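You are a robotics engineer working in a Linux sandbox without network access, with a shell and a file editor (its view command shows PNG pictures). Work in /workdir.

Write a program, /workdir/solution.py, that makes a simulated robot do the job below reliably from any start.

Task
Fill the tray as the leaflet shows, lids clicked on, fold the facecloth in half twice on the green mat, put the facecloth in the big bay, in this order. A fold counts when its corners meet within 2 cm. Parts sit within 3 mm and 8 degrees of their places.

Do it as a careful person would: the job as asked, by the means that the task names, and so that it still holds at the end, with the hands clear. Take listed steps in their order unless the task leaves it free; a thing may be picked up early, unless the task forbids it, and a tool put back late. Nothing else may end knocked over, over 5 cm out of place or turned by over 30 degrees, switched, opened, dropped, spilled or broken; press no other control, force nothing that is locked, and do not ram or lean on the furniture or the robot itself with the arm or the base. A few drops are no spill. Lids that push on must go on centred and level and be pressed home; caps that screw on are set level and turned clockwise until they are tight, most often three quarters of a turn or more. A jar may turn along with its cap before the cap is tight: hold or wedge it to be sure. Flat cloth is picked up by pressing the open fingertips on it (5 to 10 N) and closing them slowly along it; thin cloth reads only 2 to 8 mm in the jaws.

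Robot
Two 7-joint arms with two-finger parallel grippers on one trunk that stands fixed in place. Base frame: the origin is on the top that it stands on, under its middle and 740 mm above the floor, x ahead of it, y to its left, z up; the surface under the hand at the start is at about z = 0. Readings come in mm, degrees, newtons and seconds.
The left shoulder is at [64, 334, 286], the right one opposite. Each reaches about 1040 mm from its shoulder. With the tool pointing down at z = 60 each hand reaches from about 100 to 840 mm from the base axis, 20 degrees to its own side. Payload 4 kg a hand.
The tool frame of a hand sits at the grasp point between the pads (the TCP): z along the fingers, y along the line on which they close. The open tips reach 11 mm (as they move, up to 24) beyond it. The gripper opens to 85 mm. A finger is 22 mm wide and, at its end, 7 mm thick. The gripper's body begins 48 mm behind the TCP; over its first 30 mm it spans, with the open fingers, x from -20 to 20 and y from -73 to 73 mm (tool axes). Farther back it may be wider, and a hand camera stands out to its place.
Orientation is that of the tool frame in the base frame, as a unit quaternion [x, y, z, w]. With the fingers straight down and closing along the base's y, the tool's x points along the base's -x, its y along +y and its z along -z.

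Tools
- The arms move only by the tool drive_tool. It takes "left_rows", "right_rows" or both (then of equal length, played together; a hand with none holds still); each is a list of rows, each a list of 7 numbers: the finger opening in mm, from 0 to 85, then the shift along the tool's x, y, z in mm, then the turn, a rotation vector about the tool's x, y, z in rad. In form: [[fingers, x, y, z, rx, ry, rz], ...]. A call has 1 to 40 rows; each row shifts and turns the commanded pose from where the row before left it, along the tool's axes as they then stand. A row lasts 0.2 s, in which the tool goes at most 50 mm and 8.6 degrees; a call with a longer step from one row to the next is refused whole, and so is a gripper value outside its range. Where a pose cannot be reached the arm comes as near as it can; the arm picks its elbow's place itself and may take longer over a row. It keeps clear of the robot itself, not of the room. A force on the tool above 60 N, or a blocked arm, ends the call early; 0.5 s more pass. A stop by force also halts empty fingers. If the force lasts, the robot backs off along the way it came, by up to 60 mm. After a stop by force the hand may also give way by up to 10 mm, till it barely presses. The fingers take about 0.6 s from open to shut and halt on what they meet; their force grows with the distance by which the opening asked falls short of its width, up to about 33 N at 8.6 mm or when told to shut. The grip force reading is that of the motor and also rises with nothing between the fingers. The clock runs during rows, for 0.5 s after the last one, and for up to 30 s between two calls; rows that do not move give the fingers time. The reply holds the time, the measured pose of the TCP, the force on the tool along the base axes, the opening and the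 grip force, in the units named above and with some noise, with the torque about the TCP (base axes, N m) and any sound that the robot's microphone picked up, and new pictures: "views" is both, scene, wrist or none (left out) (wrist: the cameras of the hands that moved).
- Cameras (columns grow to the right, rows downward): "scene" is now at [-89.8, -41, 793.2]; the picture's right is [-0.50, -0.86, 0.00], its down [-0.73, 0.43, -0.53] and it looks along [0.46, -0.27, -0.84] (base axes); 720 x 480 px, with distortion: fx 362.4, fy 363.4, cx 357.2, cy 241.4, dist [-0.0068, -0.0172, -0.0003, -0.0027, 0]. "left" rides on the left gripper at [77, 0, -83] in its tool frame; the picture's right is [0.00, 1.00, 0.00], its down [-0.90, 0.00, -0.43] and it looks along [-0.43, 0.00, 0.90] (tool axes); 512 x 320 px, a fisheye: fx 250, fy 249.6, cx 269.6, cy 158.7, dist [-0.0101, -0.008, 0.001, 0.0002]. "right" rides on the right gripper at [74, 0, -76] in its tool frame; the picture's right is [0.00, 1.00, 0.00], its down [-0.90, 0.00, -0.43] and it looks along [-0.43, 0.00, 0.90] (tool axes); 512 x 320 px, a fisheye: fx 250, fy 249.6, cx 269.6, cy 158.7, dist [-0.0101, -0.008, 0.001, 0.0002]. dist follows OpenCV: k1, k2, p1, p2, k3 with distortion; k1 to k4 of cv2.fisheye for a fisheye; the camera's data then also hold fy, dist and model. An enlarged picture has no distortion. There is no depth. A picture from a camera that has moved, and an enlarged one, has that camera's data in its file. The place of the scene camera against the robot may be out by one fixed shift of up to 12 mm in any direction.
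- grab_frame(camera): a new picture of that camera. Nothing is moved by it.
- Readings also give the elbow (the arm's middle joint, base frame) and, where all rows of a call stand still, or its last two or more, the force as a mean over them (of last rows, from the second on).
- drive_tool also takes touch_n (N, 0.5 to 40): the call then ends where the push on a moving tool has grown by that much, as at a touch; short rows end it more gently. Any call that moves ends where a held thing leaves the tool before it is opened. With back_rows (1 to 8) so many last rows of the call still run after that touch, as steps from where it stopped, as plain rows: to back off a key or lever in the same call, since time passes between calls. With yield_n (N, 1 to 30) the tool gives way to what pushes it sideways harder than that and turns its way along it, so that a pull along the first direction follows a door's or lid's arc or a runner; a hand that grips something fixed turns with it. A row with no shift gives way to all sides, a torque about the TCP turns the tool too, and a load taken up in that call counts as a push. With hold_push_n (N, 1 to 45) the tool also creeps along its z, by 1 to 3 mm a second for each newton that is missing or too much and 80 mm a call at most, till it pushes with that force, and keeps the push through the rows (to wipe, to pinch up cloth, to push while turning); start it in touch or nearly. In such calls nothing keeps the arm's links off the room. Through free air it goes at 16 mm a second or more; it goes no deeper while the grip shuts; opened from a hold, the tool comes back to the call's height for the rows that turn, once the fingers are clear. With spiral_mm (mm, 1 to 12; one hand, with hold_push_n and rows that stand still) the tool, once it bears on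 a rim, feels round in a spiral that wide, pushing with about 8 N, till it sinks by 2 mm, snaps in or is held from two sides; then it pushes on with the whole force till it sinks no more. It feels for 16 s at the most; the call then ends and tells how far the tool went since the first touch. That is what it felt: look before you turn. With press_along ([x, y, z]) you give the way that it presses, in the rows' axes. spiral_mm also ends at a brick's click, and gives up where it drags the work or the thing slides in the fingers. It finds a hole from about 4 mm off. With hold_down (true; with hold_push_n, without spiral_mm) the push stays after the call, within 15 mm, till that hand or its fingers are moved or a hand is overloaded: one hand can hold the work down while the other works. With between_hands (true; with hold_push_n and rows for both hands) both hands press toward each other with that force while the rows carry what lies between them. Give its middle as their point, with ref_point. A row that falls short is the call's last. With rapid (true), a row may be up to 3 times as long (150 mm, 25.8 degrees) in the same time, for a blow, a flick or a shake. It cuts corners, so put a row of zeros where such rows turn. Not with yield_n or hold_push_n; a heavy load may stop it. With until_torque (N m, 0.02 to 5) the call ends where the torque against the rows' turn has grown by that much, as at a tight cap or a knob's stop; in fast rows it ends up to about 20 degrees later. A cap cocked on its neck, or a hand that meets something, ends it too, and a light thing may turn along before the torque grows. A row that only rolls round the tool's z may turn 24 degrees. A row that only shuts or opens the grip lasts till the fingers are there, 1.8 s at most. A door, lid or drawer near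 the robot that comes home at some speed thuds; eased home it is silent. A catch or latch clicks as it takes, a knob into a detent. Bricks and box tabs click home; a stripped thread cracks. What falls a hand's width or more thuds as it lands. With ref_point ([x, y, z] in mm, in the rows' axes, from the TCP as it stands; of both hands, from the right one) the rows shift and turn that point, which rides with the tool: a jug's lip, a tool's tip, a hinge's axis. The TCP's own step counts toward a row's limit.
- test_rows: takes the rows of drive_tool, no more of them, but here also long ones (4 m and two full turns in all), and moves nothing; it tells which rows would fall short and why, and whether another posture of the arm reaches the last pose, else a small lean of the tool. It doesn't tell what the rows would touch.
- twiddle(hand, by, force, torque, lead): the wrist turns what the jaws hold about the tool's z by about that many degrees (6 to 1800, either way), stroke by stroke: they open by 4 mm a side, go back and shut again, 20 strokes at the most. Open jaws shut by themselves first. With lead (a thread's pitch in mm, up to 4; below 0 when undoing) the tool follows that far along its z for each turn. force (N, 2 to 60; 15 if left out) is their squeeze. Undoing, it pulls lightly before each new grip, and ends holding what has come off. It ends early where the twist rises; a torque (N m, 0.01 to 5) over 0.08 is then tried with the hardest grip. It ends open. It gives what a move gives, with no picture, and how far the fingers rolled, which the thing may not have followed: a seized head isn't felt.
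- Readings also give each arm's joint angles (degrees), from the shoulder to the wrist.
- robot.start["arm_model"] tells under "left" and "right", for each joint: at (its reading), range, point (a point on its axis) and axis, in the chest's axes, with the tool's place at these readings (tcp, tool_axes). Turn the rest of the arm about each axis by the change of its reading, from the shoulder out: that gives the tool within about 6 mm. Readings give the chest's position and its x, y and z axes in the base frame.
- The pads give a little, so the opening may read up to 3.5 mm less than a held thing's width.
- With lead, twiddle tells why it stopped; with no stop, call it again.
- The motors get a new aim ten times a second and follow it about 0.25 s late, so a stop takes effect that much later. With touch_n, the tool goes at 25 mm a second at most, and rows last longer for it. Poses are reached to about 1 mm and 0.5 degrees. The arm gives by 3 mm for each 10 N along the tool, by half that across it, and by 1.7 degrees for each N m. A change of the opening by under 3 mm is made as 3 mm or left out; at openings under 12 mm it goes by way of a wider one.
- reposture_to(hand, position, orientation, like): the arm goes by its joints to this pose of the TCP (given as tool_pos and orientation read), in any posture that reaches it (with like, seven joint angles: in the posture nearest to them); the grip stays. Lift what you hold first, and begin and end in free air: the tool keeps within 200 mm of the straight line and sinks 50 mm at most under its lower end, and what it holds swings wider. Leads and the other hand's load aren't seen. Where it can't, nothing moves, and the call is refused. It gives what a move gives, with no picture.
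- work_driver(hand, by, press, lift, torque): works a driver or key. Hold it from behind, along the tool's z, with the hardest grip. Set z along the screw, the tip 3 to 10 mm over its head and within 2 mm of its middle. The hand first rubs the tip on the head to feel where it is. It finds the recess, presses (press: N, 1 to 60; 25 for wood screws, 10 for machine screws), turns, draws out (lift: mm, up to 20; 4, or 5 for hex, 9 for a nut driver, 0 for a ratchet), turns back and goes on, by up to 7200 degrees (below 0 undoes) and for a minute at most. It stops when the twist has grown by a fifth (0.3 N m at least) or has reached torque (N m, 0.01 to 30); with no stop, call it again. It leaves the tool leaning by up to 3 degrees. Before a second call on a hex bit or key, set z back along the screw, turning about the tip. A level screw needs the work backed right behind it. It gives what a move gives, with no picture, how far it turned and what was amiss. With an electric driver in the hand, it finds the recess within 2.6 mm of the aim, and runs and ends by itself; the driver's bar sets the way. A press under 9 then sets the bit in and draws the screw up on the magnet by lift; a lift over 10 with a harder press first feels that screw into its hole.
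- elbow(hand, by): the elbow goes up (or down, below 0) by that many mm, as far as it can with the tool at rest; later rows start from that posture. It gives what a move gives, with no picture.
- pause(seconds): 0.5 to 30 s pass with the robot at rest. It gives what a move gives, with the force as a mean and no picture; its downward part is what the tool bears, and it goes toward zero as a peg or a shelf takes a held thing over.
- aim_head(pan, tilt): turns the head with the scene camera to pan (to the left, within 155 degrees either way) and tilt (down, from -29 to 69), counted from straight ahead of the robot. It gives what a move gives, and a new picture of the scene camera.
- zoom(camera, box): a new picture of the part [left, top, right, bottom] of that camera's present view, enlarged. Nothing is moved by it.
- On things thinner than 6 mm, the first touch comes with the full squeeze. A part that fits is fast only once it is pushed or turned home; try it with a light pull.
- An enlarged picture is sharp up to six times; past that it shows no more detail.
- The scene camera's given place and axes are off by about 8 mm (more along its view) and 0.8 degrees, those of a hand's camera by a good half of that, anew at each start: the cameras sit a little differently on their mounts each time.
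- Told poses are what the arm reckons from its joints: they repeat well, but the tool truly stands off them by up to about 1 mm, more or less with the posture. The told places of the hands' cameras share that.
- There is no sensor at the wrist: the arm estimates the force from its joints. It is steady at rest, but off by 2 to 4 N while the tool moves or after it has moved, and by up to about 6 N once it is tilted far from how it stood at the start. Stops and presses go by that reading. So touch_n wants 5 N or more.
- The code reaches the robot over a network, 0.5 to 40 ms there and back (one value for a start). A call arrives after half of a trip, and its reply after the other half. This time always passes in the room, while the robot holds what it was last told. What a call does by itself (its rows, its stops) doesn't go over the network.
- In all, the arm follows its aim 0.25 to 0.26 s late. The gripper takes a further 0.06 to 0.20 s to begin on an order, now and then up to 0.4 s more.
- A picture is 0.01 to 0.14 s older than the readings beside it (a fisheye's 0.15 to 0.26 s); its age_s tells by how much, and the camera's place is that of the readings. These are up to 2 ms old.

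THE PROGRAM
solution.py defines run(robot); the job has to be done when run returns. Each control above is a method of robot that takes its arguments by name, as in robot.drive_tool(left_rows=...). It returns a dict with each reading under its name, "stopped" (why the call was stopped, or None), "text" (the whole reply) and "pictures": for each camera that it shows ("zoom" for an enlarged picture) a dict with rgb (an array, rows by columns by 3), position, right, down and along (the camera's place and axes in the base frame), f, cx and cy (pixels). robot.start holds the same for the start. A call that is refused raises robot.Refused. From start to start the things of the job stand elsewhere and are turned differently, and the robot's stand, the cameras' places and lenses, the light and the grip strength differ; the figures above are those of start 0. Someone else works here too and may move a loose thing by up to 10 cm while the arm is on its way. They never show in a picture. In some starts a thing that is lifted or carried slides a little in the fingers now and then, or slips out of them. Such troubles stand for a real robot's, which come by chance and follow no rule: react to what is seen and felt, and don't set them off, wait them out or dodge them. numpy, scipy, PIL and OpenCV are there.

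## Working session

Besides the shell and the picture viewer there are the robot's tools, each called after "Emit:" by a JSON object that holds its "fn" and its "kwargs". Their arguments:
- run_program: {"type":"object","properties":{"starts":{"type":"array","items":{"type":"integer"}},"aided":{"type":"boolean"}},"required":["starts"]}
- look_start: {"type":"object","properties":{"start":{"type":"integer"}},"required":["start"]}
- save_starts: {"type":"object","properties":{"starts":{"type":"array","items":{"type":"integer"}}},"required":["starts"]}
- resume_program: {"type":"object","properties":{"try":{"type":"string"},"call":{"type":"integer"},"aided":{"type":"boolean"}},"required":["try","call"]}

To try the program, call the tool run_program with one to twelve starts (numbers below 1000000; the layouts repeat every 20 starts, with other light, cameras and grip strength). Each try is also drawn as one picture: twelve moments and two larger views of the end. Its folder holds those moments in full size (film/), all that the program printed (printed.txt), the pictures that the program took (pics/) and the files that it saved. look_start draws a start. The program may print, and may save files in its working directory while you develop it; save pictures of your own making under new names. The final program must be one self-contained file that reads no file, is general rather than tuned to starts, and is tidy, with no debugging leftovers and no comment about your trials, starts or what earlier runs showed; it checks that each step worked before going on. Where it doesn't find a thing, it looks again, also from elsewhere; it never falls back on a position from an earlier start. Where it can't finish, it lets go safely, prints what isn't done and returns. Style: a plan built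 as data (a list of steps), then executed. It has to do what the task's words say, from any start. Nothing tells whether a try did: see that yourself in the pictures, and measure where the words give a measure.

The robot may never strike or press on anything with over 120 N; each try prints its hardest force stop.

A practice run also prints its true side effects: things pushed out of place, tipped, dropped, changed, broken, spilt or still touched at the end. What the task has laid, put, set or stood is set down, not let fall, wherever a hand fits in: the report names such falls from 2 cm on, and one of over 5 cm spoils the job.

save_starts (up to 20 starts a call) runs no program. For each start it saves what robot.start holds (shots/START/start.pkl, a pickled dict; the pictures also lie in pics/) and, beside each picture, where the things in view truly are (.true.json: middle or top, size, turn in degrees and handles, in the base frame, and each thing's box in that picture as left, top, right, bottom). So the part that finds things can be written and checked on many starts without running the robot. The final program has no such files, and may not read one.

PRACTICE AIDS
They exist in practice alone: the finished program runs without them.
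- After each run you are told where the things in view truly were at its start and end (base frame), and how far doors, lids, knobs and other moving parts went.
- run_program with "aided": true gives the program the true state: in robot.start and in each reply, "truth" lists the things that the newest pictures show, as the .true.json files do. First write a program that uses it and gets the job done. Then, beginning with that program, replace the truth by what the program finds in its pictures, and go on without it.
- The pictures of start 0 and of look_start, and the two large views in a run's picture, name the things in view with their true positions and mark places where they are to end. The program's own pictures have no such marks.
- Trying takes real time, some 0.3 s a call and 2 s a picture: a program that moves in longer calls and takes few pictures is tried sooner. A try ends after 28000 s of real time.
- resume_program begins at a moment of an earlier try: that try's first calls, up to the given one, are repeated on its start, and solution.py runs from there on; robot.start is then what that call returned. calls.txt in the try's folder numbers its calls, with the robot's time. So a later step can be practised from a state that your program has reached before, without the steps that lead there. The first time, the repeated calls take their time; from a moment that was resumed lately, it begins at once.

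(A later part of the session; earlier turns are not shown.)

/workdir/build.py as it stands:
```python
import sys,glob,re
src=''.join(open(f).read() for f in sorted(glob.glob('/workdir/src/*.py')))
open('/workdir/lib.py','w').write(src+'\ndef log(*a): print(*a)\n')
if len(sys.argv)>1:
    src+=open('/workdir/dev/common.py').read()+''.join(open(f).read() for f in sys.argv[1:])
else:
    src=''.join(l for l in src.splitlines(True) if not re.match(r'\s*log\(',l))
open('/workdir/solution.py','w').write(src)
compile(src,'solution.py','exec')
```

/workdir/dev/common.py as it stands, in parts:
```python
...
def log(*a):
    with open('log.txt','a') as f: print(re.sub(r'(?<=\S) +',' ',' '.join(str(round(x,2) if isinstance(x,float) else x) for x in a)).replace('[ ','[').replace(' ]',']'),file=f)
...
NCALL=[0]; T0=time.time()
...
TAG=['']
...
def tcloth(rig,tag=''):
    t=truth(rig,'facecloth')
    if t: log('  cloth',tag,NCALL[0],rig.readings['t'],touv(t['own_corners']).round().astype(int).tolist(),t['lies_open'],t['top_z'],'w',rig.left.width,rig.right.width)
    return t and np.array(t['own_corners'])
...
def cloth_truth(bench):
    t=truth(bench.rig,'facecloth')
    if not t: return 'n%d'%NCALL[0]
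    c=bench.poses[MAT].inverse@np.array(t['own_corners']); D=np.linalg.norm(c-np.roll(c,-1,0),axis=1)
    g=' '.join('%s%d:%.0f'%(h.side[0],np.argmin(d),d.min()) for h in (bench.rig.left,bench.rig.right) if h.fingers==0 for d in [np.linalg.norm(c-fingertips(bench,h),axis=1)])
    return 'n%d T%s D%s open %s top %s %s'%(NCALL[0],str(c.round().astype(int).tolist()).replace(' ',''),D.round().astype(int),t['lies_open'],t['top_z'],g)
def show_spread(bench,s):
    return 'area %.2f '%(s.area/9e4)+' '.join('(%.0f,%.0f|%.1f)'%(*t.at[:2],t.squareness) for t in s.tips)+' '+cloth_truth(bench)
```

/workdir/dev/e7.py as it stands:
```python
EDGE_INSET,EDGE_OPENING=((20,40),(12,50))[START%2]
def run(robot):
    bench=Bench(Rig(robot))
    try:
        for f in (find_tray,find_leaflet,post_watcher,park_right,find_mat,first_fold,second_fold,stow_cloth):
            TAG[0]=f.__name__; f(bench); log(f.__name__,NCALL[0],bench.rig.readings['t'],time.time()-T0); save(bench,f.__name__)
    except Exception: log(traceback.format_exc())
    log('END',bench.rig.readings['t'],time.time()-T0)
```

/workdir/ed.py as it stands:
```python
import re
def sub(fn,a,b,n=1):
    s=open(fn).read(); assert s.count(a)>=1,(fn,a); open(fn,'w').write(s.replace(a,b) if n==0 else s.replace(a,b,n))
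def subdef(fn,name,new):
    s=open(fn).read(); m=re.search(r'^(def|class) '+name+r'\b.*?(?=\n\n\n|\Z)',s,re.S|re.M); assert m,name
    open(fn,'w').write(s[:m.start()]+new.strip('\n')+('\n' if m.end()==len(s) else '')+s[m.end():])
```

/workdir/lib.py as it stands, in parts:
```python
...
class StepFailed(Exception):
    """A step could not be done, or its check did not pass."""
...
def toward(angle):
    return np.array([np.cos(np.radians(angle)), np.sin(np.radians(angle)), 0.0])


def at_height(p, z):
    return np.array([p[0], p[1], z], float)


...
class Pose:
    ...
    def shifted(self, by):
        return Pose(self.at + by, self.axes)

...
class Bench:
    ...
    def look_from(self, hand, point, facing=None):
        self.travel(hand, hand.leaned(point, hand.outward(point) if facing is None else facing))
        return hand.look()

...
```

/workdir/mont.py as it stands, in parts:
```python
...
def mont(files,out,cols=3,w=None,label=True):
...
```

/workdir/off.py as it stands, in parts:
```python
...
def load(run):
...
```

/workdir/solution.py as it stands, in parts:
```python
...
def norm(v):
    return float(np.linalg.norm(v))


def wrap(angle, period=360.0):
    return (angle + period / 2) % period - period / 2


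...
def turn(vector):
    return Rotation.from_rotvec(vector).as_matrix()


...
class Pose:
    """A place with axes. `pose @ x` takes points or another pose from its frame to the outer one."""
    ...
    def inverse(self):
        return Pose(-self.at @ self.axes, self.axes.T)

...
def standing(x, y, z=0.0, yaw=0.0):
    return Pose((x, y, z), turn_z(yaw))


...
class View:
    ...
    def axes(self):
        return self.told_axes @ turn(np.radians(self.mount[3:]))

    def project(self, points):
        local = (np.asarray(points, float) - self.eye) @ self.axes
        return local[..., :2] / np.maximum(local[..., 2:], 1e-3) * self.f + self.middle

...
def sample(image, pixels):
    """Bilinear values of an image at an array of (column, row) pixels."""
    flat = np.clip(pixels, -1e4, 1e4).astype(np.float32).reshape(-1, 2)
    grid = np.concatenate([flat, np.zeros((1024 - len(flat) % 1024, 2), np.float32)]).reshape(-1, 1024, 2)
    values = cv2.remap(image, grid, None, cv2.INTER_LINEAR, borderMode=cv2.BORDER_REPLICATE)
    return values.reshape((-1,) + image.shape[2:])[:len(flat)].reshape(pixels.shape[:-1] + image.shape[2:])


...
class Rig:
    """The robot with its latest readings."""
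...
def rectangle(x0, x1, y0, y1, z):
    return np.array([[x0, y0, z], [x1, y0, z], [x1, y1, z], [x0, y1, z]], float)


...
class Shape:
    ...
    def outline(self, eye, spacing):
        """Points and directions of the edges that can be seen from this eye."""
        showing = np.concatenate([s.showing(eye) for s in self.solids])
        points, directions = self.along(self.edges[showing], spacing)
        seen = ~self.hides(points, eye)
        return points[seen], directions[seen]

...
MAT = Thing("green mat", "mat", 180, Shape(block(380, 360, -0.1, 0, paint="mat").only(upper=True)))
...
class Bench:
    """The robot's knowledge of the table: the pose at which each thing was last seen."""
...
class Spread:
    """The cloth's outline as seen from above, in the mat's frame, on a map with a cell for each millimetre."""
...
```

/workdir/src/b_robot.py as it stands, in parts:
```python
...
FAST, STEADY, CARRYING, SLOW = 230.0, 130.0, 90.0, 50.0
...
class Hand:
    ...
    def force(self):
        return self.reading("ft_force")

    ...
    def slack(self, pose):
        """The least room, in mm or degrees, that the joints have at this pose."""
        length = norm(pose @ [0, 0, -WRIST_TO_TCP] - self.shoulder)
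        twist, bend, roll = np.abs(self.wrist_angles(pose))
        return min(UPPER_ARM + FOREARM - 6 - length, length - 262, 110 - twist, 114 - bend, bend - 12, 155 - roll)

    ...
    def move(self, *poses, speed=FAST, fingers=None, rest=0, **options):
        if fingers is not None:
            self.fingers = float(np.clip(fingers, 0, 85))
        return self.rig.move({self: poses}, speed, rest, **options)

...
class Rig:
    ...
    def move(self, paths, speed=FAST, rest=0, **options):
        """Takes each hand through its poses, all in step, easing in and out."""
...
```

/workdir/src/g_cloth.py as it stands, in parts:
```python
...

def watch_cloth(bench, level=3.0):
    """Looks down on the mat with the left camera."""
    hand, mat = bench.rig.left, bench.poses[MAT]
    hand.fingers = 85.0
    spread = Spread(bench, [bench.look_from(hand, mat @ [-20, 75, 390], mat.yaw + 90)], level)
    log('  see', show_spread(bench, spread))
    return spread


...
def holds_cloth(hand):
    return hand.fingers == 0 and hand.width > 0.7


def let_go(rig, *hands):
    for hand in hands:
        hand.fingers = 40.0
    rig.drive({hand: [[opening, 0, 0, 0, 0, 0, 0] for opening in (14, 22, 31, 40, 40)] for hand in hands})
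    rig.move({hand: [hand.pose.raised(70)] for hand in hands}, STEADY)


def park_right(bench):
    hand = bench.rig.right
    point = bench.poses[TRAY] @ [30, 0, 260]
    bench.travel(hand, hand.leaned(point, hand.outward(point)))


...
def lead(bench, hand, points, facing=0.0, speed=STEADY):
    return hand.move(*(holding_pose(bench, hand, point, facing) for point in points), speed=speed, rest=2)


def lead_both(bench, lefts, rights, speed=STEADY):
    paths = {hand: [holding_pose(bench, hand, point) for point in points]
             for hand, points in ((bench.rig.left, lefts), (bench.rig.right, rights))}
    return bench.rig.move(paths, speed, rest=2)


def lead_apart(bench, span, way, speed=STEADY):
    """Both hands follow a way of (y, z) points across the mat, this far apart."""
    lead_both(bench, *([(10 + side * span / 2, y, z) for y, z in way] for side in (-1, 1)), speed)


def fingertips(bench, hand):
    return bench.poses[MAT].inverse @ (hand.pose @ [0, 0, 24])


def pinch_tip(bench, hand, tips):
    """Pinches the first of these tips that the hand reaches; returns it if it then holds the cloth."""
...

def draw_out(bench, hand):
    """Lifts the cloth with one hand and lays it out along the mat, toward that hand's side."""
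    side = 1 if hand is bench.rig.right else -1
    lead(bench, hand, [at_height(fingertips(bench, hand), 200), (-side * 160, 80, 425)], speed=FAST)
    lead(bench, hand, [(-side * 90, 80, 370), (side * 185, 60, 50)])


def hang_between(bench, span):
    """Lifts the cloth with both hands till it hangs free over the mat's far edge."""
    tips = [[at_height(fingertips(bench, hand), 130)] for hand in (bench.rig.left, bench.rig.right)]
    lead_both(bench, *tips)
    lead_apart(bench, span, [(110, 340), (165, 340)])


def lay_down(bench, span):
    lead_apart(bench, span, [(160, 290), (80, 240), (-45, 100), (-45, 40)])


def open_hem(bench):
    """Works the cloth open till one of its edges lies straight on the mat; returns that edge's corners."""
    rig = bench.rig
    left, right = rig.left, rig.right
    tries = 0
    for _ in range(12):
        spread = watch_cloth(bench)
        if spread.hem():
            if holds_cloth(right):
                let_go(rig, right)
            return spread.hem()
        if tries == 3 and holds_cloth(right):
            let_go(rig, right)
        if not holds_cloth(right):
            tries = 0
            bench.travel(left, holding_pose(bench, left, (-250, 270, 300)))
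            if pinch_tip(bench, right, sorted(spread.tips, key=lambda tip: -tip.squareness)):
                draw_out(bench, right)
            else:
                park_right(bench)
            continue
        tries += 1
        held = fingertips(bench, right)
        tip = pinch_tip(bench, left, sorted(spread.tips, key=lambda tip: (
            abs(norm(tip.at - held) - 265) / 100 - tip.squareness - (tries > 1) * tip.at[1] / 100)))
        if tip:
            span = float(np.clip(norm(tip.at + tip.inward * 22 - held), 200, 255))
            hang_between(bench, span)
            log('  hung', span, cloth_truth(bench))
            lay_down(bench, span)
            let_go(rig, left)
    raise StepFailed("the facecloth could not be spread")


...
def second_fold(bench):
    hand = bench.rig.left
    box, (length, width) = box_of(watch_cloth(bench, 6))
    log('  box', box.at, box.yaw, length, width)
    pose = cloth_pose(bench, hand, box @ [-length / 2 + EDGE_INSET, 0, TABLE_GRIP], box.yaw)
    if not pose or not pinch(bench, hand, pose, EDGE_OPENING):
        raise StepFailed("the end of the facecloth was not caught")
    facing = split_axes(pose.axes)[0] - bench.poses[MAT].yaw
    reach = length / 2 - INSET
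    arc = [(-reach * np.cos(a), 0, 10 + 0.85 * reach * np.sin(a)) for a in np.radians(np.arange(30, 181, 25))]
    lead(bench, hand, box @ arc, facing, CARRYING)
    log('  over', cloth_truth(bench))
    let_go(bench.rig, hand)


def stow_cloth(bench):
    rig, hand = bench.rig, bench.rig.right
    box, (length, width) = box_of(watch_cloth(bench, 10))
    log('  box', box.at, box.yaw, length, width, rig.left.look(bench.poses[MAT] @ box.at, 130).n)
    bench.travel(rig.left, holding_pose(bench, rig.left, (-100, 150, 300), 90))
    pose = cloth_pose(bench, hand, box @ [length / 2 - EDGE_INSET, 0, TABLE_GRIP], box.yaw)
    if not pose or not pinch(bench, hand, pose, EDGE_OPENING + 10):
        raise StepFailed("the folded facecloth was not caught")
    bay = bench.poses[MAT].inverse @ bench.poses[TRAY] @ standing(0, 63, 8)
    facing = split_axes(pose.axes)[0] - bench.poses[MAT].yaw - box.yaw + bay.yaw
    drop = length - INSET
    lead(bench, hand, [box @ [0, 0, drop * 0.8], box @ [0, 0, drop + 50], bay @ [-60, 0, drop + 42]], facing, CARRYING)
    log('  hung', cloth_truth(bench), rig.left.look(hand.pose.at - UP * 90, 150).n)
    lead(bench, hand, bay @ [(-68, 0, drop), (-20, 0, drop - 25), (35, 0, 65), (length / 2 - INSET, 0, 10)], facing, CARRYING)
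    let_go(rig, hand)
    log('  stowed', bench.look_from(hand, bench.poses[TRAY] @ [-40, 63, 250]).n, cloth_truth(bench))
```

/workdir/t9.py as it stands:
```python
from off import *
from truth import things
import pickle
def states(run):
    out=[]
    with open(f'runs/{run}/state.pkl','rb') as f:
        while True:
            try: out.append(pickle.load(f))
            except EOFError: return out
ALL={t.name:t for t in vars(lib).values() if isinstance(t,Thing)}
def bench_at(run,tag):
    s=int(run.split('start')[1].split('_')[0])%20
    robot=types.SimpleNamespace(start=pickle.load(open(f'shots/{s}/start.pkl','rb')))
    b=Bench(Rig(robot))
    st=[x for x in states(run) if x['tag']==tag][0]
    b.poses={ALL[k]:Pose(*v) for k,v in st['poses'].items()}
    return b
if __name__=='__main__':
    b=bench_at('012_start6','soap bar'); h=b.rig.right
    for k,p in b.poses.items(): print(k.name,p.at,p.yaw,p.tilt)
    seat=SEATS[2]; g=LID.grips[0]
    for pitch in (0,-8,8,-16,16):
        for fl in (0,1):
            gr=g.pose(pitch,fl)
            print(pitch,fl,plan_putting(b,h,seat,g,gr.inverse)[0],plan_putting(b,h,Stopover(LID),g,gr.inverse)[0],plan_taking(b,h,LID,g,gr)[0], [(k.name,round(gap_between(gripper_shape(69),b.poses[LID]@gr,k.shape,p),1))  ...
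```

Emit:
{"fn": "run_program", "kwargs": {"starts": [1,2,3,18], "aided": true}}

```text
start 1: the program ran to its end; ended at 66 s after 25 calls; force stops 0; side effects: none; picture: runs/014_start1/film.png
truly, at the start (base frame, mm): soap case middle [489.0, -744.0, 10.0], turned -19.0 degrees; soap bar middle [476.0, -626.0, 12.0], turned 48.0 degrees; pocket comb middle [714.0, -501.0, 25.0], turned 42.0 degrees; toothbrush middle [648.0, -560.0, 68.0], turned -48.0 degrees; toothpaste tube middle [535.0, -660.0, 45.0], turned 161.0 degrees; balm stick middle [566.0, -812.0, 26.0], turned -52.0 degrees; soap case lid middle [798.0, -573.0, 11.0], turned 29.0 degrees; toothbrush cap middle [395.0, -692.0, 32.0], turned 159.0 degrees; balm cap middle [631.0, -651.0, 11.0], turned 28.0 degrees; facecloth middle [143.0, -178.0, 21.0], its own corners [[129.0, -112.0, 22.0], [180.0, -174.0, 2.0], [165.0, -120.0, 3.0], [18.0, -249.0, 6.0]], 24% lying open; green mat top [173.0, -251.0, 0.0], turned -45.0 degrees; big bay top [444.0, -440.0, 8.0], turned -45.0 degrees; wash set leaflet middle [630.0, -140.0, 133.0], turned -40.0 degrees; tray middle [400.0, -484.0, 17.0], turned -45.0 degrees; brush holder middle [694.0, -519.0, 15.0], turned -48.0 degrees
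truly, at the end (base frame, mm): soap case middle [489.0, -744.0, 10.0], turned -19.0 degrees; soap bar middle [476.0, -626.0, 12.0], turned 48.0 degrees; pocket comb middle [714.0, -501.0, 25.0], turned 42.0 degrees; toothbrush middle [648.0, -560.0, 68.0], turned -48.0 degrees; toothpaste tube middle [535.0, -660.0, 45.0], turned 161.0 degrees; balm stick middle [566.0, -812.0, 26.0], turned -52.0 degrees; soap case lid middle [798.0, -573.0, 11.0], turned 29.0 degrees; toothbrush cap middle [395.0, -692.0, 32.0], turned 159.0 degrees; balm cap middle [631.0, -651.0, 11.0], turned 28.0 degrees; facecloth middle [143.0, -178.0, 21.0], its own corners [[129.0, -112.0, 22.0], [180.0, -174.0, 2.0], [165.0, -120.0, 3.0], [18.0, -249.0, 6.0]], 24% lying open; green mat top [173.0, -251.0, 0.0], turned -45.0 degrees; big bay top [444.0, -440.0, 8.0], turned -45.0 degrees; tray middle [400.0, -484.0, 17.0], turned -45.0 degrees; brush holder middle [694.0, -519.0, 15.0], turned -48.0 degrees

start 2: the program ran to its end; ended at 65 s after 25 calls; force stops 0; side effects: none; picture: runs/014_start2/film.png
truly, at the start (base frame, mm): soap case middle [435.0, -702.0, 10.0], turned -146.0 degrees; soap bar middle [595.0, -874.0, 12.0], turned -51.0 degrees; pocket comb middle [631.0, -599.0, 25.0], turned 48.0 degrees; toothbrush middle [572.0, -666.0, 68.0], turned -42.0 degrees; toothpaste tube middle [609.0, -502.0, 45.0], turned -21.0 degrees; balm stick middle [707.0, -724.0, 26.0], turned 53.0 degrees; soap case lid middle [552.0, -564.0, 11.0], turned -145.0 degrees; toothbrush cap middle [698.0, -651.0, 32.0], turned 70.0 degrees; balm cap middle [490.0, -610.0, 11.0], turned 170.0 degrees; facecloth middle [112.0, -214.0, 21.0], its own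 corners [[109.0, -142.0, 18.0], [152.0, -211.0, 2.0], [170.0, -147.0, 3.0], [-18.0, -282.0, 5.0]], 24% lying open; green mat top [173.0, -251.0, 0.0], turned -45.0 degrees; big bay top [444.0, -440.0, 8.0], turned -45.0 degrees; tray middle [400.0, -484.0, 17.0], turned -45.0 degrees; wash set leaflet middle [668.0, -296.0, 133.0], turned -46.0 degrees; brush holder middle [613.0, -619.0, 15.0], turned -42.0 degrees
truly, at the end (base frame, mm): soap case middle [435.0, -702.0, 10.0], turned -146.0 degrees; soap bar middle [595.0, -874.0, 12.0], turned -51.0 degrees; pocket comb middle [631.0, -599.0, 25.0], turned 48.0 degrees; toothbrush middle [572.0, -666.0, 68.0], turned -42.0 degrees; toothpaste tube middle [609.0, -502.0, 45.0], turned -21.0 degrees; balm stick middle [707.0, -724.0, 26.0], turned 53.0 degrees; soap case lid middle [552.0, -564.0, 11.0], turned -145.0 degrees; toothbrush cap middle [698.0, -651.0, 32.0], turned 70.0 degrees; balm cap middle [490.0, -610.0, 11.0], turned 170.0 degrees; facecloth middle [112.0, -214.0, 21.0], its own corners [[109.0, -142.0, 18.0], [152.0, -211.0, 2.0], [170.0, -147.0, 3.0], [-18.0, -282.0, 5.0]], 24% lying open; green mat top [173.0, -251.0, 0.0], turned -45.0 degrees; big bay top [444.0, -440.0, 8.0], turned -45.0 degrees; tray middle [400.0, -484.0, 17.0], turned -45.0 degrees; brush holder middle [613.0, -619.0, 15.0], turned -42.0 degrees; wash set leaflet middle [668.0, -296.0, 133.0], turned -46.0 degrees

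start 3: the program ran to its end; ended at 66 s after 25 calls; force stops 0; side effects: none; picture: runs/014_start3/film.png
truly, at the start (base frame, mm): soap case middle [610.0, -789.0, 10.0], turned -41.0 degrees; soap bar middle [439.0, -735.0, 12.0], turned 168.0 degrees; pocket comb middle [627.0, -637.0, 25.0], turned 41.0 degrees; toothbrush middle [559.0, -695.0, 68.0], turned -49.0 degrees; toothpaste tube middle [720.0, -729.0, 45.0], turned 119.0 degrees; balm stick middle [691.0, -681.0, 26.0], turned 130.0 degrees; soap case lid middle [579.0, -547.0, 11.0], turned 67.0 degrees; toothbrush cap middle [394.0, -682.0, 32.0], turned 125.0 degrees; balm cap middle [744.0, -649.0, 11.0], turned 90.0 degrees; facecloth middle [186.0, -208.0, 22.0], its own corners [[202.0, -138.0, 18.0], [224.0, -219.0, 2.0], [253.0, -166.0, 3.0], [41.0, -217.0, 5.0]], 23% lying open; green mat top [173.0, -251.0, 0.0], turned -45.0 degrees; big bay top [444.0, -440.0, 8.0], turned -45.0 degrees; wash set leaflet middle [609.0, -259.0, 133.0], turned -48.0 degrees; tray middle [400.0, -484.0, 17.0], turned -45.0 degrees
truly, at the end (base frame, mm): soap case middle [610.0, -789.0, 10.0], turned -41.0 degrees; soap bar middle [439.0, -735.0, 12.0], turned 168.0 degrees; pocket comb middle [627.0, -637.0, 25.0], turned 41.0 degrees; toothbrush middle [559.0, -695.0, 68.0], turned -49.0 degrees; toothpaste tube middle [720.0, -729.0, 45.0], turned 119.0 degrees; balm stick middle [691.0, -681.0, 26.0], turned 130.0 degrees; soap case lid middle [579.0, -547.0, 11.0], turned 67.0 degrees; toothbrush cap middle [394.0, -682.0, 32.0], turned 125.0 degrees; balm cap middle [744.0, -649.0, 11.0], turned 90.0 degrees; facecloth middle [186.0, -208.0, 22.0], its own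 corners [[202.0, -138.0, 18.0], [224.0, -219.0, 2.0], [253.0, -166.0, 3.0], [41.0, -217.0, 5.0]], 23% lying open; green mat top [173.0, -251.0, 0.0], turned -45.0 degrees; big bay top [444.0, -440.0, 8.0], turned -45.0 degrees; tray middle [400.0, -484.0, 17.0], turned -45.0 degrees; brush holder middle [606.0, -654.0, 15.0], turned -49.0 degrees; wash set leaflet middle [609.0, -259.0, 133.0], turned -48.0 degrees

start 18: the program ran to its end; ended at 66 s after 25 calls; force stops 0; side effects: none; picture: runs/014_start18/film.png
truly, at the start (base frame, mm): soap case middle [484.0, -693.0, 10.0], turned 36.0 degrees; soap bar middle [568.0, -541.0, 12.0], turned 154.0 degrees; pocket comb middle [675.0, -565.0, 25.0], turned 47.0 degrees; toothbrush middle [615.0, -630.0, 68.0], turned -43.0 degrees; toothpaste tube middle [576.0, -716.0, 45.0], turned -153.0 degrees; balm stick middle [519.0, -837.0, 26.0], turned 16.0 degrees; soap case lid middle [694.0, -646.0, 11.0], turned -136.0 degrees; toothbrush cap middle [523.0, -625.0, 32.0], turned -43.0 degrees; balm cap middle [553.0, -767.0, 11.0], turned -104.0 degrees; facecloth middle [131.0, -196.0, 23.0], its own corners [[156.0, -103.0, 6.0], [170.0, -212.0, 3.0], [186.0, -154.0, 3.0], [0.0, -202.0, 3.0]], 21% lying open; green mat top [173.0, -251.0, 0.0], turned -45.0 degrees; big bay top [444.0, -440.0, 8.0], turned -45.0 degrees; wash set leaflet middle [566.0, -174.0, 133.0], turned -29.0 degrees; tray middle [400.0, -484.0, 17.0], turned -45.0 degrees; brush holder middle [657.0, -585.0, 15.0], turned -43.0 degrees
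truly, at the end (base frame, mm): soap case middle [484.0, -693.0, 10.0], turned 36.0 degrees; soap bar middle [568.0, -541.0, 12.0], turned 154.0 degrees; pocket comb middle [675.0, -565.0, 25.0], turned 47.0 degrees; toothbrush middle [615.0, -630.0, 68.0], turned -43.0 degrees; toothpaste tube middle [576.0, -716.0, 45.0], turned -153.0 degrees; balm stick middle [519.0, -837.0, 26.0], turned 16.0 degrees; soap case lid middle [694.0, -646.0, 11.0], turned -136.0 degrees; toothbrush cap middle [523.0, -625.0, 32.0], turned -43.0 degrees; balm cap middle [553.0, -767.0, 11.0], turned -104.0 degrees; facecloth middle [131.0, -196.0, 23.0], its own corners [[156.0, -103.0, 6.0], [170.0, -212.0, 3.0], [186.0, -154.0, 3.0], [0.0, -202.0, 3.0]], 21% lying open; green mat top [173.0, -251.0, 0.0], turned -45.0 degrees; big bay top [444.0, -440.0, 8.0], turned -45.0 degrees; tray middle [400.0, -484.0, 17.0], turned -45.0 degrees; brush holder middle [657.0, -585.0, 15.0], turned -43.0 degrees; wash set leaflet middle [566.0, -174.0, 133.0], turned -29.0 degrees
```

```bash
cd /workdir; for s in 1 2; do echo "== $s"; sed -n '/^park_right/,$p' runs/014_start$s/log.txt | cut -c1-250 | head -40; done
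```

```text
== 1
park_right 23 57.3 84.02
Traceback (most recent call last):
  File "solution.py", line 1830, in run
    TAG[0]=f.__name__; f(bench); log(f.__name__,NCALL[0],bench.rig.readings['t'],time.time()-T0); save(bench,f.__name__)
                       ~^^^^^^^
  File "solution.py", line 1549, in find_mat
    if bench.spot(views, MAT, tray @ [-330, 0, 0], 150 * len(views), ways, 0.4):
       ~~~~~~~~~~^^^^^^^^^^^^^^^^^^^^^^^^^^^^^^^^^^^^^^^^^^^^^^^^^^^^^^^^^^^^^^
  File "solution.py", line 1029, in spot
    log('spot', thing.name, *['%.2f' % s for s in scores], poses and terr(self.rig, thing, poses[np.argmax(scores)]))
                                                                     ~~~~^^^^^^^^^^^^^^^^^^^^^^^^^^^^^^^^^^^^^^^^^^^
  File "solution.py", line 1813, in terr
    return 'TRUE%s yaw %.0f tilt %s/%.0f'%(pose@thing.shape.middle-t['centre'],wrap(pose.yaw-t['yaw'],thing.period or 1e-3),t['tilt'],pose.tilt)
                                                                   ~^^^^^^^^^^
KeyError: 'centre'

END 65.7 92.66
== 2
park_right 23 57.2 85.75
Traceback (most recent call last):
  File "solution.py", line 1830, in run
    TAG[0]=f.__name__; f(bench); log(f.__name__,NCALL[0],bench.rig.readings['t'],time.time()-T0); save(bench,f.__name__)
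                       ~^^^^^^^
  File "solution.py", line 1549, in find_mat
    if bench.spot(views, MAT, tray @ [-330, 0, 0], 150 * len(views), ways, 0.4):
       ~~~~~~~~~~^^^^^^^^^^^^^^^^^^^^^^^^^^^^^^^^^^^^^^^^^^^^^^^^^^^^^^^^^^^^^^
  File "solution.py", line 1029, in spot
    log('spot', thing.name, *['%.2f' % s for s in scores], poses and terr(self.rig, thing, poses[np.argmax(scores)]))
                                                                     ~~~~^^^^^^^^^^^^^^^^^^^^^^^^^^^^^^^^^^^^^^^^^^^
  File "solution.py", line 1813, in terr
    return 'TRUE%s yaw %.0f tilt %s/%.0f'%(pose@thing.shape.middle-t['centre'],wrap(pose.yaw-t['yaw'],thing.period or 1e-3),t['tilt'],pose.tilt)
                                                                   ~^^^^^^^^^^
KeyError: 'centre'

END 65.4 94.16
```

```bash
cd /workdir && python3 - <<'E'
from ed import *
sub('dev/common.py',"-t['centre'],wrap(pose.yaw-t['yaw'],thing.period or 1e-3),t['tilt'],","-(t.get('centre') or t['top']),wrap(pose.yaw-t['yaw'],thing.period or 1e-3),t.get('tilt'),")
E
cat > mock.py <<'E'
"""kinematic mock robot for smoke tests; S = the built solution"""
import pickle,numpy as np,os,cv2,importlib.util
from scipy.spatial.transform import Rotation
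os.makedirs('/tmp/mock_start2',exist_ok=True); os.chdir('/tmp/mock_start2')
for f in os.listdir('.'): os.remove(f)
spec=importlib.util.spec_from_file_location('S','/workdir/solution.py'); S=importlib.util.module_from_spec(spec); import sys; sys.modules['S']=S; spec.loader.exec_module(S)
class Robot:
    class Refused(Exception): pass
    def __init__(s,paint=None):
        s.start=pickle.load(open('/workdir/shots/2/start.pkl','rb')); s.r={k:v for k,v in s.start.items() if k.startswith(('left_','right_'))}; s.r.update(t=0,stopped=None); s.paint=paint; s.thick=3
    def pose(s,h): return S.Pose(s.r[h+'_tool_pos'],Rotation.from_quat(s.r[h+'_orientation']).as_matrix())
    def drive_tool(s,**a):
        for h in('left','right'):
            p=s.pose(h)
            for row in a.get(h+'_rows',[]):
                assert S.norm(row[1:4])<=50 and np.degrees(S.norm(row[4:]))<=8.6 and 0<=row[0]<=85,row
                p=p@S.Pose(row[1:4],S.turn(row[4:])); s.r[h+'_width']=max(row[0],s.thick)
            s.r[h+'_tool_pos']=p.at; s.r[h+'_orientation']=Rotation.from_matrix(p.axes).as_quat()
        s.r['t']+=.2*len(a.get('left_rows') or a['right_rows'])+.5
        return dict(s.r)
    def pause(s,seconds): return dict(s.r)
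    def zoom(s,camera,box):
        c=s.pose(camera)@getattr(s.rig,camera).camera; im=np.full((512,512,3),(50,85,70),np.uint8); f=200.
        for poly in s.paint():
            L=c.inverse@poly; cv2.fillPoly(im,[np.int32(L[:,:2]/L[:,2:]*f+256)],(210,110,115))
        return dict(s.r,pictures={'zoom':dict(rgb=im,f=f,cx=256,cy=256,position=c.at,right=c.axes[:,0],down=c.axes[:,1],along=c.axes[:,2])})
def bench_at(run,tag,paint):
    r=Robot(paint); b=S.Bench(S.Rig(r)); r.rig=b.rig; ALL={t.name:t for t in vars(S).values() if isinstance(t,S.Thing)}
    with open(f'/workdir/runs/{run}/state.pkl','rb') as f:
        while (st:=pickle.load(f))['tag']!=tag: pass
    b.poses.update({ALL[k]:S.Pose(*v) for k,v in st['poses'].items()}); return b
E
cat > m1.py <<'E'
from mock import *
M=S.standing(173,-251,0,-45)
def paint():
    t=S.TAG[0]; n=S.NCALL[0]
    if t=='first_fold': return [M@(S.rectangle(-100,50,0,140,3) if n<25 else S.rectangle(-140,160,-10,140,3))]
    return [M@S.rectangle(-140 if t=='second_fold' else 10,160,-10,140,3)]
b=bench_at('014_start2','park_right',paint); b.poses[S.MAT]=M
for f in (S.first_fold,S.second_fold,S.stow_cloth): S.TAG[0]=f.__name__; f(b); print(f.__name__,S.NCALL,b.rig.readings['t'])
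E
cat > t15.py <<'E'
from t9 import *
def ortho(b,v,s=None,level=3,box=(-260,260,-130,260),truth=True):
    a=np.stack(np.meshgrid(np.arange(box[0],box[1]),np.arange(box[3],box[2],-1)),-1).astype(float)
    im=sample(v.rgb,v.project(b.poses[MAT]@np.insert(a,2,level,-1)))[:,:,::-1].copy()
    px=lambda p:np.int32(np.stack([p[...,0]-box[0],box[3]-p[...,1]],-1))
    if s:
        for p in px(s.outline[::4]): cv2.circle(im,p.tolist(),0,(255,255,0))
        for t in s.tips: cv2.line(im,px(t.at).tolist(),px(t.at-t.inward*15).tolist(),(0,255,255)); cv2.putText(im,'%.1f'%t.squareness,px(t.at-t.inward*25).tolist(),0,.45,(0,255,255))
    for t in (v.truth or []) if truth else []:
        if t['name']=='facecloth':
            for c in b.poses[MAT].inverse@np.array(t['own_corners']): cv2.circle(im,px(c).tolist(),5,(255,0,0),1)
    cv2.putText(im,str(v.n),(3,15),0,.5,(0,0,255),2)
    return im
def cbench(run):
    b=bench_at(run,'find_leaflet'); b.poses[MAT]=standing(173,-251,0,-45); return b
if __name__=='__main__':
    ims=[]
    for arg in sys.argv[2:]:
        run,*ns=arg.split(':'); b=cbench(run)
        for v in load(run):
            if (str(v.n) in ns[0].split(',')) if ns else v.tag in('find_mat','first_fold','second_fold','stow_cloth'): ims.append(ortho(b,v,Spread(b,[v])))
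    mont(ims,'v/m.png',int(sys.argv[1]),min(520,1560//int(sys.argv[1])))
E
python3 build.py dev/e7.py; python3 m1.py; python3 t15.py 4 014_start{1,2,3,18}
```

```text
first_fold [57] 145.1
second_fold [67] 172.39999999999998
stow_cloth [83] 208.79999999999995
```

View /workdir/v/m.png

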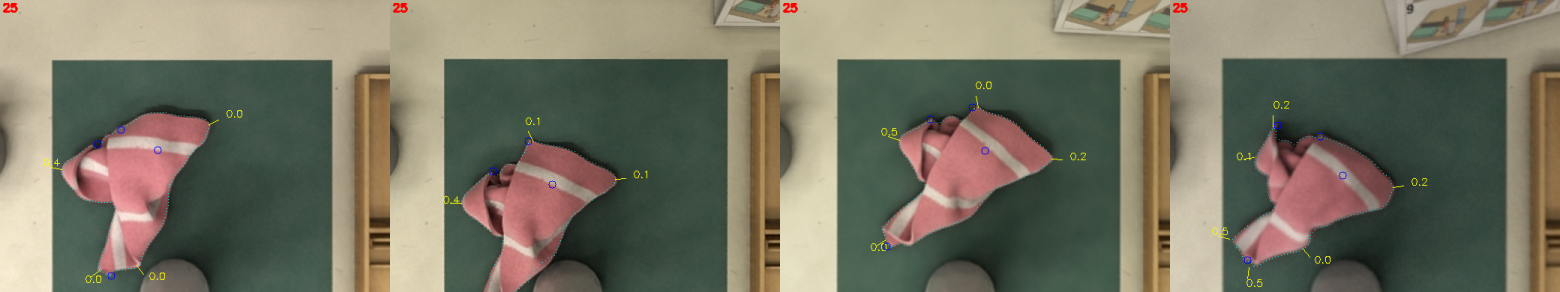

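```bash
cd /workdir && python3 - <<'E'
from ed import *
F='src/g_cloth.py'
subdef(F,'watch_cloth','''
def watch_cloth(bench, hand, level=3.0):
    """Looks down on the mat."""
    mat = bench.poses[MAT]
    hand.fingers = 85.0
    point = [-20 if hand is bench.rig.left else 80, 75, 390]
    spread = Spread(bench, [bench.look_from(hand, mat @ point, mat.yaw + 90)], level)
    log('  see', show_spread(bench, spread))
    return spread
''')
sub(F,"watch_cloth(bench, 6)","watch_cloth(bench, hand, 6)"); sub(F,"watch_cloth(bench, 10)","watch_cloth(bench, rig.left, 10)")
subdef(F,'draw_out','''
def draw_out(bench):
    """Lifts the cloth with the left hand and lays it out along the mat, so that its lowest corner trails."""
    hand = bench.rig.left
    lead(bench, hand, [at_height(fingertips(bench, hand), 200), (60, 90, 400), (170, 70, 410)], speed=FAST)
    lead(bench, hand, [(170, 70, 330), (-50, 140, 190), (-235, 215, 60)])
''')
subdef(F,'hang_between','''
def hang_between(bench, span):
    """Lifts the cloth with both hands till it hangs free over the mat's far edge."""
    tips = [[at_height(fingertips(bench, hand), 130)] for hand in (bench.rig.left, bench.rig.right)]
    lead_both(bench, *tips)
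    lead_apart(bench, span, [(110, 340), (165, 340)])


def draw_taut(bench, span):
    """Moves the hands apart till the cloth between them pulls; returns a distance at which it is just slack."""
    hands, most = (bench.rig.left, bench.rig.right), 335
    ways = {hand: [hand.pose.shifted(bench.poses[MAT].axes[:, 0] * way * (most - span) / 2)]
            for hand, way in zip(hands, (-1, 1))}
    reply = bench.rig.move(ways, 10, touch_n=5)
    span = norm(fingertips(bench, hands[0]) - fingertips(bench, hands[1]))
    log('  taut', span, reply['stopped'], *[(h.force.round(), h.width) for h in hands], cloth_truth(bench))
    return span - 5
''')
sub(F,"(10 + side * span / 2, y, z)","(max(10, span / 2 - 135) + side * span / 2, y, z)")
subdef(F,'open_hem','''
def open_hem(bench):
    """Works the cloth open till one of its edges lies straight on the mat; returns that edge's corners."""
    rig = bench.rig
    left, right = rig.left, rig.right
    lays = 0
    for _ in range(12):
        hand = right if holds_cloth(left) else left
        spread = watch_cloth(bench, hand)
        hem = hand is left and spread.hem()
        if holds_cloth(right) and (hem or lays == 4):
            let_go(rig, right)
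        if hem:
            return hem
        if not holds_cloth(hand.other):
            lays = 0
            park_right(bench)
            if pinch_tip(bench, left, sorted(spread.tips, key=lambda tip: -tip.squareness - tip.at[1] / 200)):
                draw_out(bench)
            continue
        held = fingertips(bench, hand.other)
        trailing = toward(-20 if hand is right else 110)
        tip = pinch_tip(bench, hand, sorted(spread.tips, key=lambda tip: -tip.at @ trailing - 40 * tip.squareness))
        if tip:
            span = float(np.clip(norm(tip.at + tip.inward * 22 - held) - 15, 175, 320))
            hang_between(bench, span)
            lay_down(bench, draw_taut(bench, span))
            let_go(rig, left)
            lays += 1
    raise StepFailed("the facecloth could not be spread")
''')
E
python3 build.py dev/e7.py; sed -i 's/n<25/n<45/' m1.py; python3 m1.py; grep -c taut /tmp/mock_start2/log.txt
```

```text
first_fold [72] 178.69999999999993
second_fold [82] 205.99999999999991
stow_cloth [98] 242.39999999999986
3
```

Emit:
{"fn": "run_program", "kwargs": {"starts": [1,2,3,18], "aided": true}}

```text
start 1: the program ran to its end; ended at 165 s after 78 calls; force stops 0; side effects: face towel is still touched; picture: runs/015_start1/film.png
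truly, at the start (base frame, mm): soap case middle [489.0, -744.0, 10.0], turned -19.0 degrees; soap bar middle [476.0, -626.0, 12.0], turned 48.0 degrees; pocket comb middle [714.0, -501.0, 25.0], turned 42.0 degrees; toothbrush middle [648.0, -560.0, 68.0], turned -48.0 degrees; toothpaste tube middle [535.0, -660.0, 45.0], turned 161.0 degrees; balm stick middle [566.0, -812.0, 26.0], turned -52.0 degrees; soap case lid middle [798.0, -573.0, 11.0], turned 29.0 degrees; toothbrush cap middle [395.0, -692.0, 32.0], turned 159.0 degrees; balm cap middle [631.0, -651.0, 11.0], turned 28.0 degrees; facecloth middle [143.0, -178.0, 21.0], its own corners [[129.0, -112.0, 22.0], [180.0, -174.0, 2.0], [165.0, -120.0, 3.0], [18.0, -249.0, 6.0]], 24% lying open; green mat top [173.0, -251.0, 0.0], turned -45.0 degrees; big bay top [444.0, -440.0, 8.0], turned -45.0 degrees; wash set leaflet middle [630.0, -140.0, 133.0], turned -40.0 degrees; tray middle [400.0, -484.0, 17.0], turned -45.0 degrees; brush holder middle [694.0, -519.0, 15.0], turned -48.0 degrees
truly, at the end (base frame, mm): soap case middle [489.0, -744.0, 10.0], turned -19.0 degrees; soap bar middle [476.0, -626.0, 12.0], turned 48.0 degrees; pocket comb middle [714.0, -501.0, 25.0], turned 42.0 degrees; toothbrush middle [648.0, -560.0, 68.0], turned -48.0 degrees; toothpaste tube middle [535.0, -660.0, 45.0], turned 161.0 degrees; balm stick middle [566.0, -812.0, 26.0], turned -52.0 degrees; soap case lid middle [798.0, -573.0, 11.0], turned 29.0 degrees; toothbrush cap middle [395.0, -692.0, 32.0], turned 159.0 degrees; balm cap middle [631.0, -651.0, 11.0], turned 28.0 degrees; facecloth middle [184.0, -302.0, 21.0], its own corners [[133.0, -185.0, 3.0], [227.0, -254.0, 3.0], [261.0, -421.0, 90.0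], [120.0, -385.0, 3.0]], 37% lying open; green mat top [173.0, -251.0, 0.0], turned -45.0 degrees; big bay top [444.0, -440.0, 8.0], turned -45.0 degrees; tray middle [400.0, -484.0, 17.0], turned -45.0 degrees; wash set leaflet middle [630.0, -140.0, 133.0], turned -40.0 degrees; brush holder middle [694.0, -519.0, 15.0], turned -48.0 degrees

start 2: the program ran to its end; ended at 152 s after 78 calls; force stops 0; side effects: face towel is still touched; picture: runs/015_start2/film.png
truly, at the start (base frame, mm): soap case middle [435.0, -702.0, 10.0], turned -146.0 degrees; soap bar middle [595.0, -874.0, 12.0], turned -51.0 degrees; pocket comb middle [631.0, -599.0, 25.0], turned 48.0 degrees; toothbrush middle [572.0, -666.0, 68.0], turned -42.0 degrees; toothpaste tube middle [609.0, -502.0, 45.0], turned -21.0 degrees; balm stick middle [707.0, -724.0, 26.0], turned 53.0 degrees; soap case lid middle [552.0, -564.0, 11.0], turned -145.0 degrees; toothbrush cap middle [698.0, -651.0, 32.0], turned 70.0 degrees; balm cap middle [490.0, -610.0, 11.0], turned 170.0 degrees; facecloth middle [112.0, -214.0, 21.0], its own corners [[109.0, -142.0, 18.0], [152.0, -211.0, 2.0], [170.0, -147.0, 3.0], [-18.0, -282.0, 5.0]], 24% lying open; green mat top [173.0, -251.0, 0.0], turned -45.0 degrees; big bay top [444.0, -440.0, 8.0], turned -45.0 degrees; tray middle [400.0, -484.0, 17.0], turned -45.0 degrees; wash set leaflet middle [668.0, -296.0, 133.0], turned -46.0 degrees; brush holder middle [613.0, -619.0, 15.0], turned -42.0 degrees
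truly, at the end (base frame, mm): soap case middle [435.0, -702.0, 10.0], turned -146.0 degrees; soap bar middle [595.0, -874.0, 12.0], turned -51.0 degrees; pocket comb middle [631.0, -599.0, 25.0], turned 48.0 degrees; toothbrush middle [572.0, -666.0, 68.0], turned -42.0 degrees; toothpaste tube middle [609.0, -502.0, 45.0], turned -21.0 degrees; balm stick middle [707.0, -724.0, 26.0], turned 53.0 degrees; soap case lid middle [552.0, -564.0, 11.0], turned -145.0 degrees; toothbrush cap middle [698.0, -651.0, 32.0], turned 70.0 degrees; balm cap middle [490.0, -610.0, 11.0], turned 170.0 degrees; facecloth middle [178.0, -304.0, 23.0], its own corners [[272.0, -428.0, 83.0], [260.0, -230.0, 3.0], [41.0, -187.0, 3.0], [246.0, -348.0, 23.0]], 35% lying open; green mat top [173.0, -251.0, 0.0], turned -45.0 degrees; big bay top [444.0, -440.0, 8.0], turned -45.0 degrees; tray middle [400.0, -484.0, 17.0], turned -45.0 degrees; wash set leaflet middle [668.0, -296.0, 133.0], turned -46.0 degrees; brush holder middle [613.0, -619.0, 15.0], turned -42.0 degrees

start 3: the program ran to its end; ended at 282 s after 107 calls; force stops 0; side effects: face towel is still touched; picture: runs/015_start3/film.png
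truly, at the start (base frame, mm): soap case middle [610.0, -789.0, 10.0], turned -41.0 degrees; soap bar middle [439.0, -735.0, 12.0], turned 168.0 degrees; pocket comb middle [627.0, -637.0, 25.0], turned 41.0 degrees; toothbrush middle [559.0, -695.0, 68.0], turned -49.0 degrees; toothpaste tube middle [720.0, -729.0, 45.0], turned 119.0 degrees; balm stick middle [691.0, -681.0, 26.0], turned 130.0 degrees; soap case lid middle [579.0, -547.0, 11.0], turned 67.0 degrees; toothbrush cap middle [394.0, -682.0, 32.0], turned 125.0 degrees; balm cap middle [744.0, -649.0, 11.0], turned 90.0 degrees; facecloth middle [186.0, -208.0, 22.0], its own corners [[202.0, -138.0, 18.0], [224.0, -219.0, 2.0], [253.0, -166.0, 3.0], [41.0, -217.0, 5.0]], 23% lying open; green mat top [173.0, -251.0, 0.0], turned -45.0 degrees; big bay top [444.0, -440.0, 8.0], turned -45.0 degrees; wash set leaflet middle [609.0, -259.0, 133.0], turned -48.0 degrees; tray middle [400.0, -484.0, 17.0], turned -45.0 degrees
truly, at the end (base frame, mm): soap case middle [610.0, -789.0, 10.0], turned -41.0 degrees; soap bar middle [439.0, -735.0, 12.0], turned 168.0 degrees; pocket comb middle [627.0, -637.0, 25.0], turned 41.0 degrees; toothbrush middle [559.0, -695.0, 68.0], turned -49.0 degrees; toothpaste tube middle [720.0, -729.0, 45.0], turned 119.0 degrees; balm stick middle [691.0, -681.0, 26.0], turned 130.0 degrees; soap case lid middle [579.0, -547.0, 11.0], turned 67.0 degrees; toothbrush cap middle [394.0, -682.0, 32.0], turned 125.0 degrees; balm cap middle [744.0, -649.0, 11.0], turned 90.0 degrees; facecloth middle [187.0, -316.0, 22.0], its own corners [[270.0, -400.0, 112.0], [129.0, -300.0, 3.0], [34.0, -208.0, 4.0], [139.0, -269.0, 31.0]], 40% lying open; green mat top [173.0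, -251.0, 0.0], turned -45.0 degrees; big bay top [444.0, -440.0, 8.0], turned -45.0 degrees; tray middle [400.0, -484.0, 17.0], turned -45.0 degrees; wash set leaflet middle [609.0, -259.0, 133.0], turned -48.0 degrees; brush holder middle [606.0, -654.0, 15.0], turned -49.0 degrees

start 18: the program ran to its end; ended at 448 s after 147 calls; force stops 0; side effects: face towel is still touched; picture: runs/015_start18/film.png
truly, at the start (base frame, mm): soap case middle [484.0, -693.0, 10.0], turned 36.0 degrees; soap bar middle [568.0, -541.0, 12.0], turned 154.0 degrees; pocket comb middle [675.0, -565.0, 25.0], turned 47.0 degrees; toothbrush middle [615.0, -630.0, 68.0], turned -43.0 degrees; toothpaste tube middle [576.0, -716.0, 45.0], turned -153.0 degrees; balm stick middle [519.0, -837.0, 26.0], turned 16.0 degrees; soap case lid middle [694.0, -646.0, 11.0], turned -136.0 degrees; toothbrush cap middle [523.0, -625.0, 32.0], turned -43.0 degrees; balm cap middle [553.0, -767.0, 11.0], turned -104.0 degrees; facecloth middle [131.0, -196.0, 23.0], its own corners [[156.0, -103.0, 6.0], [170.0, -212.0, 3.0], [186.0, -154.0, 3.0], [0.0, -202.0, 3.0]], 21% lying open; green mat top [173.0, -251.0, 0.0], turned -45.0 degrees; big bay top [444.0, -440.0, 8.0], turned -45.0 degrees; wash set leaflet middle [566.0, -174.0, 133.0], turned -29.0 degrees; tray middle [400.0, -484.0, 17.0], turned -45.0 degrees; brush holder middle [657.0, -585.0, 15.0], turned -43.0 degrees
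truly, at the end (base frame, mm): soap case middle [484.0, -693.0, 10.0], turned 36.0 degrees; soap bar middle [568.0, -541.0, 12.0], turned 154.0 degrees; pocket comb middle [675.0, -565.0, 25.0], turned 47.0 degrees; toothbrush middle [615.0, -630.0, 68.0], turned -43.0 degrees; toothpaste tube middle [576.0, -716.0, 45.0], turned -153.0 degrees; balm stick middle [519.0, -837.0, 26.0], turned 16.0 degrees; soap case lid middle [694.0, -646.0, 11.0], turned -136.0 degrees; toothbrush cap middle [523.0, -625.0, 32.0], turned -43.0 degrees; balm cap middle [553.0, -767.0, 11.0], turned -104.0 degrees; facecloth middle [196.0, -313.0, 64.0], its own corners [[169.0, -252.0, 3.0], [175.0, -405.0, 36.0], [233.0, -430.0, 113.0], [221.0, -355.0, 143.0]], 20% lying open; green mat top [173.0, -251.0, 0.0], turned -45.0 degrees; big bay top [444.0, -440.0, 8.0], turned -45.0 degrees; tray middle [400.0, -484.0, 17.0], turned -45.0 degrees; wash set leaflet middle [566.0, -174.0, 133.0], turned -29.0 degrees
```

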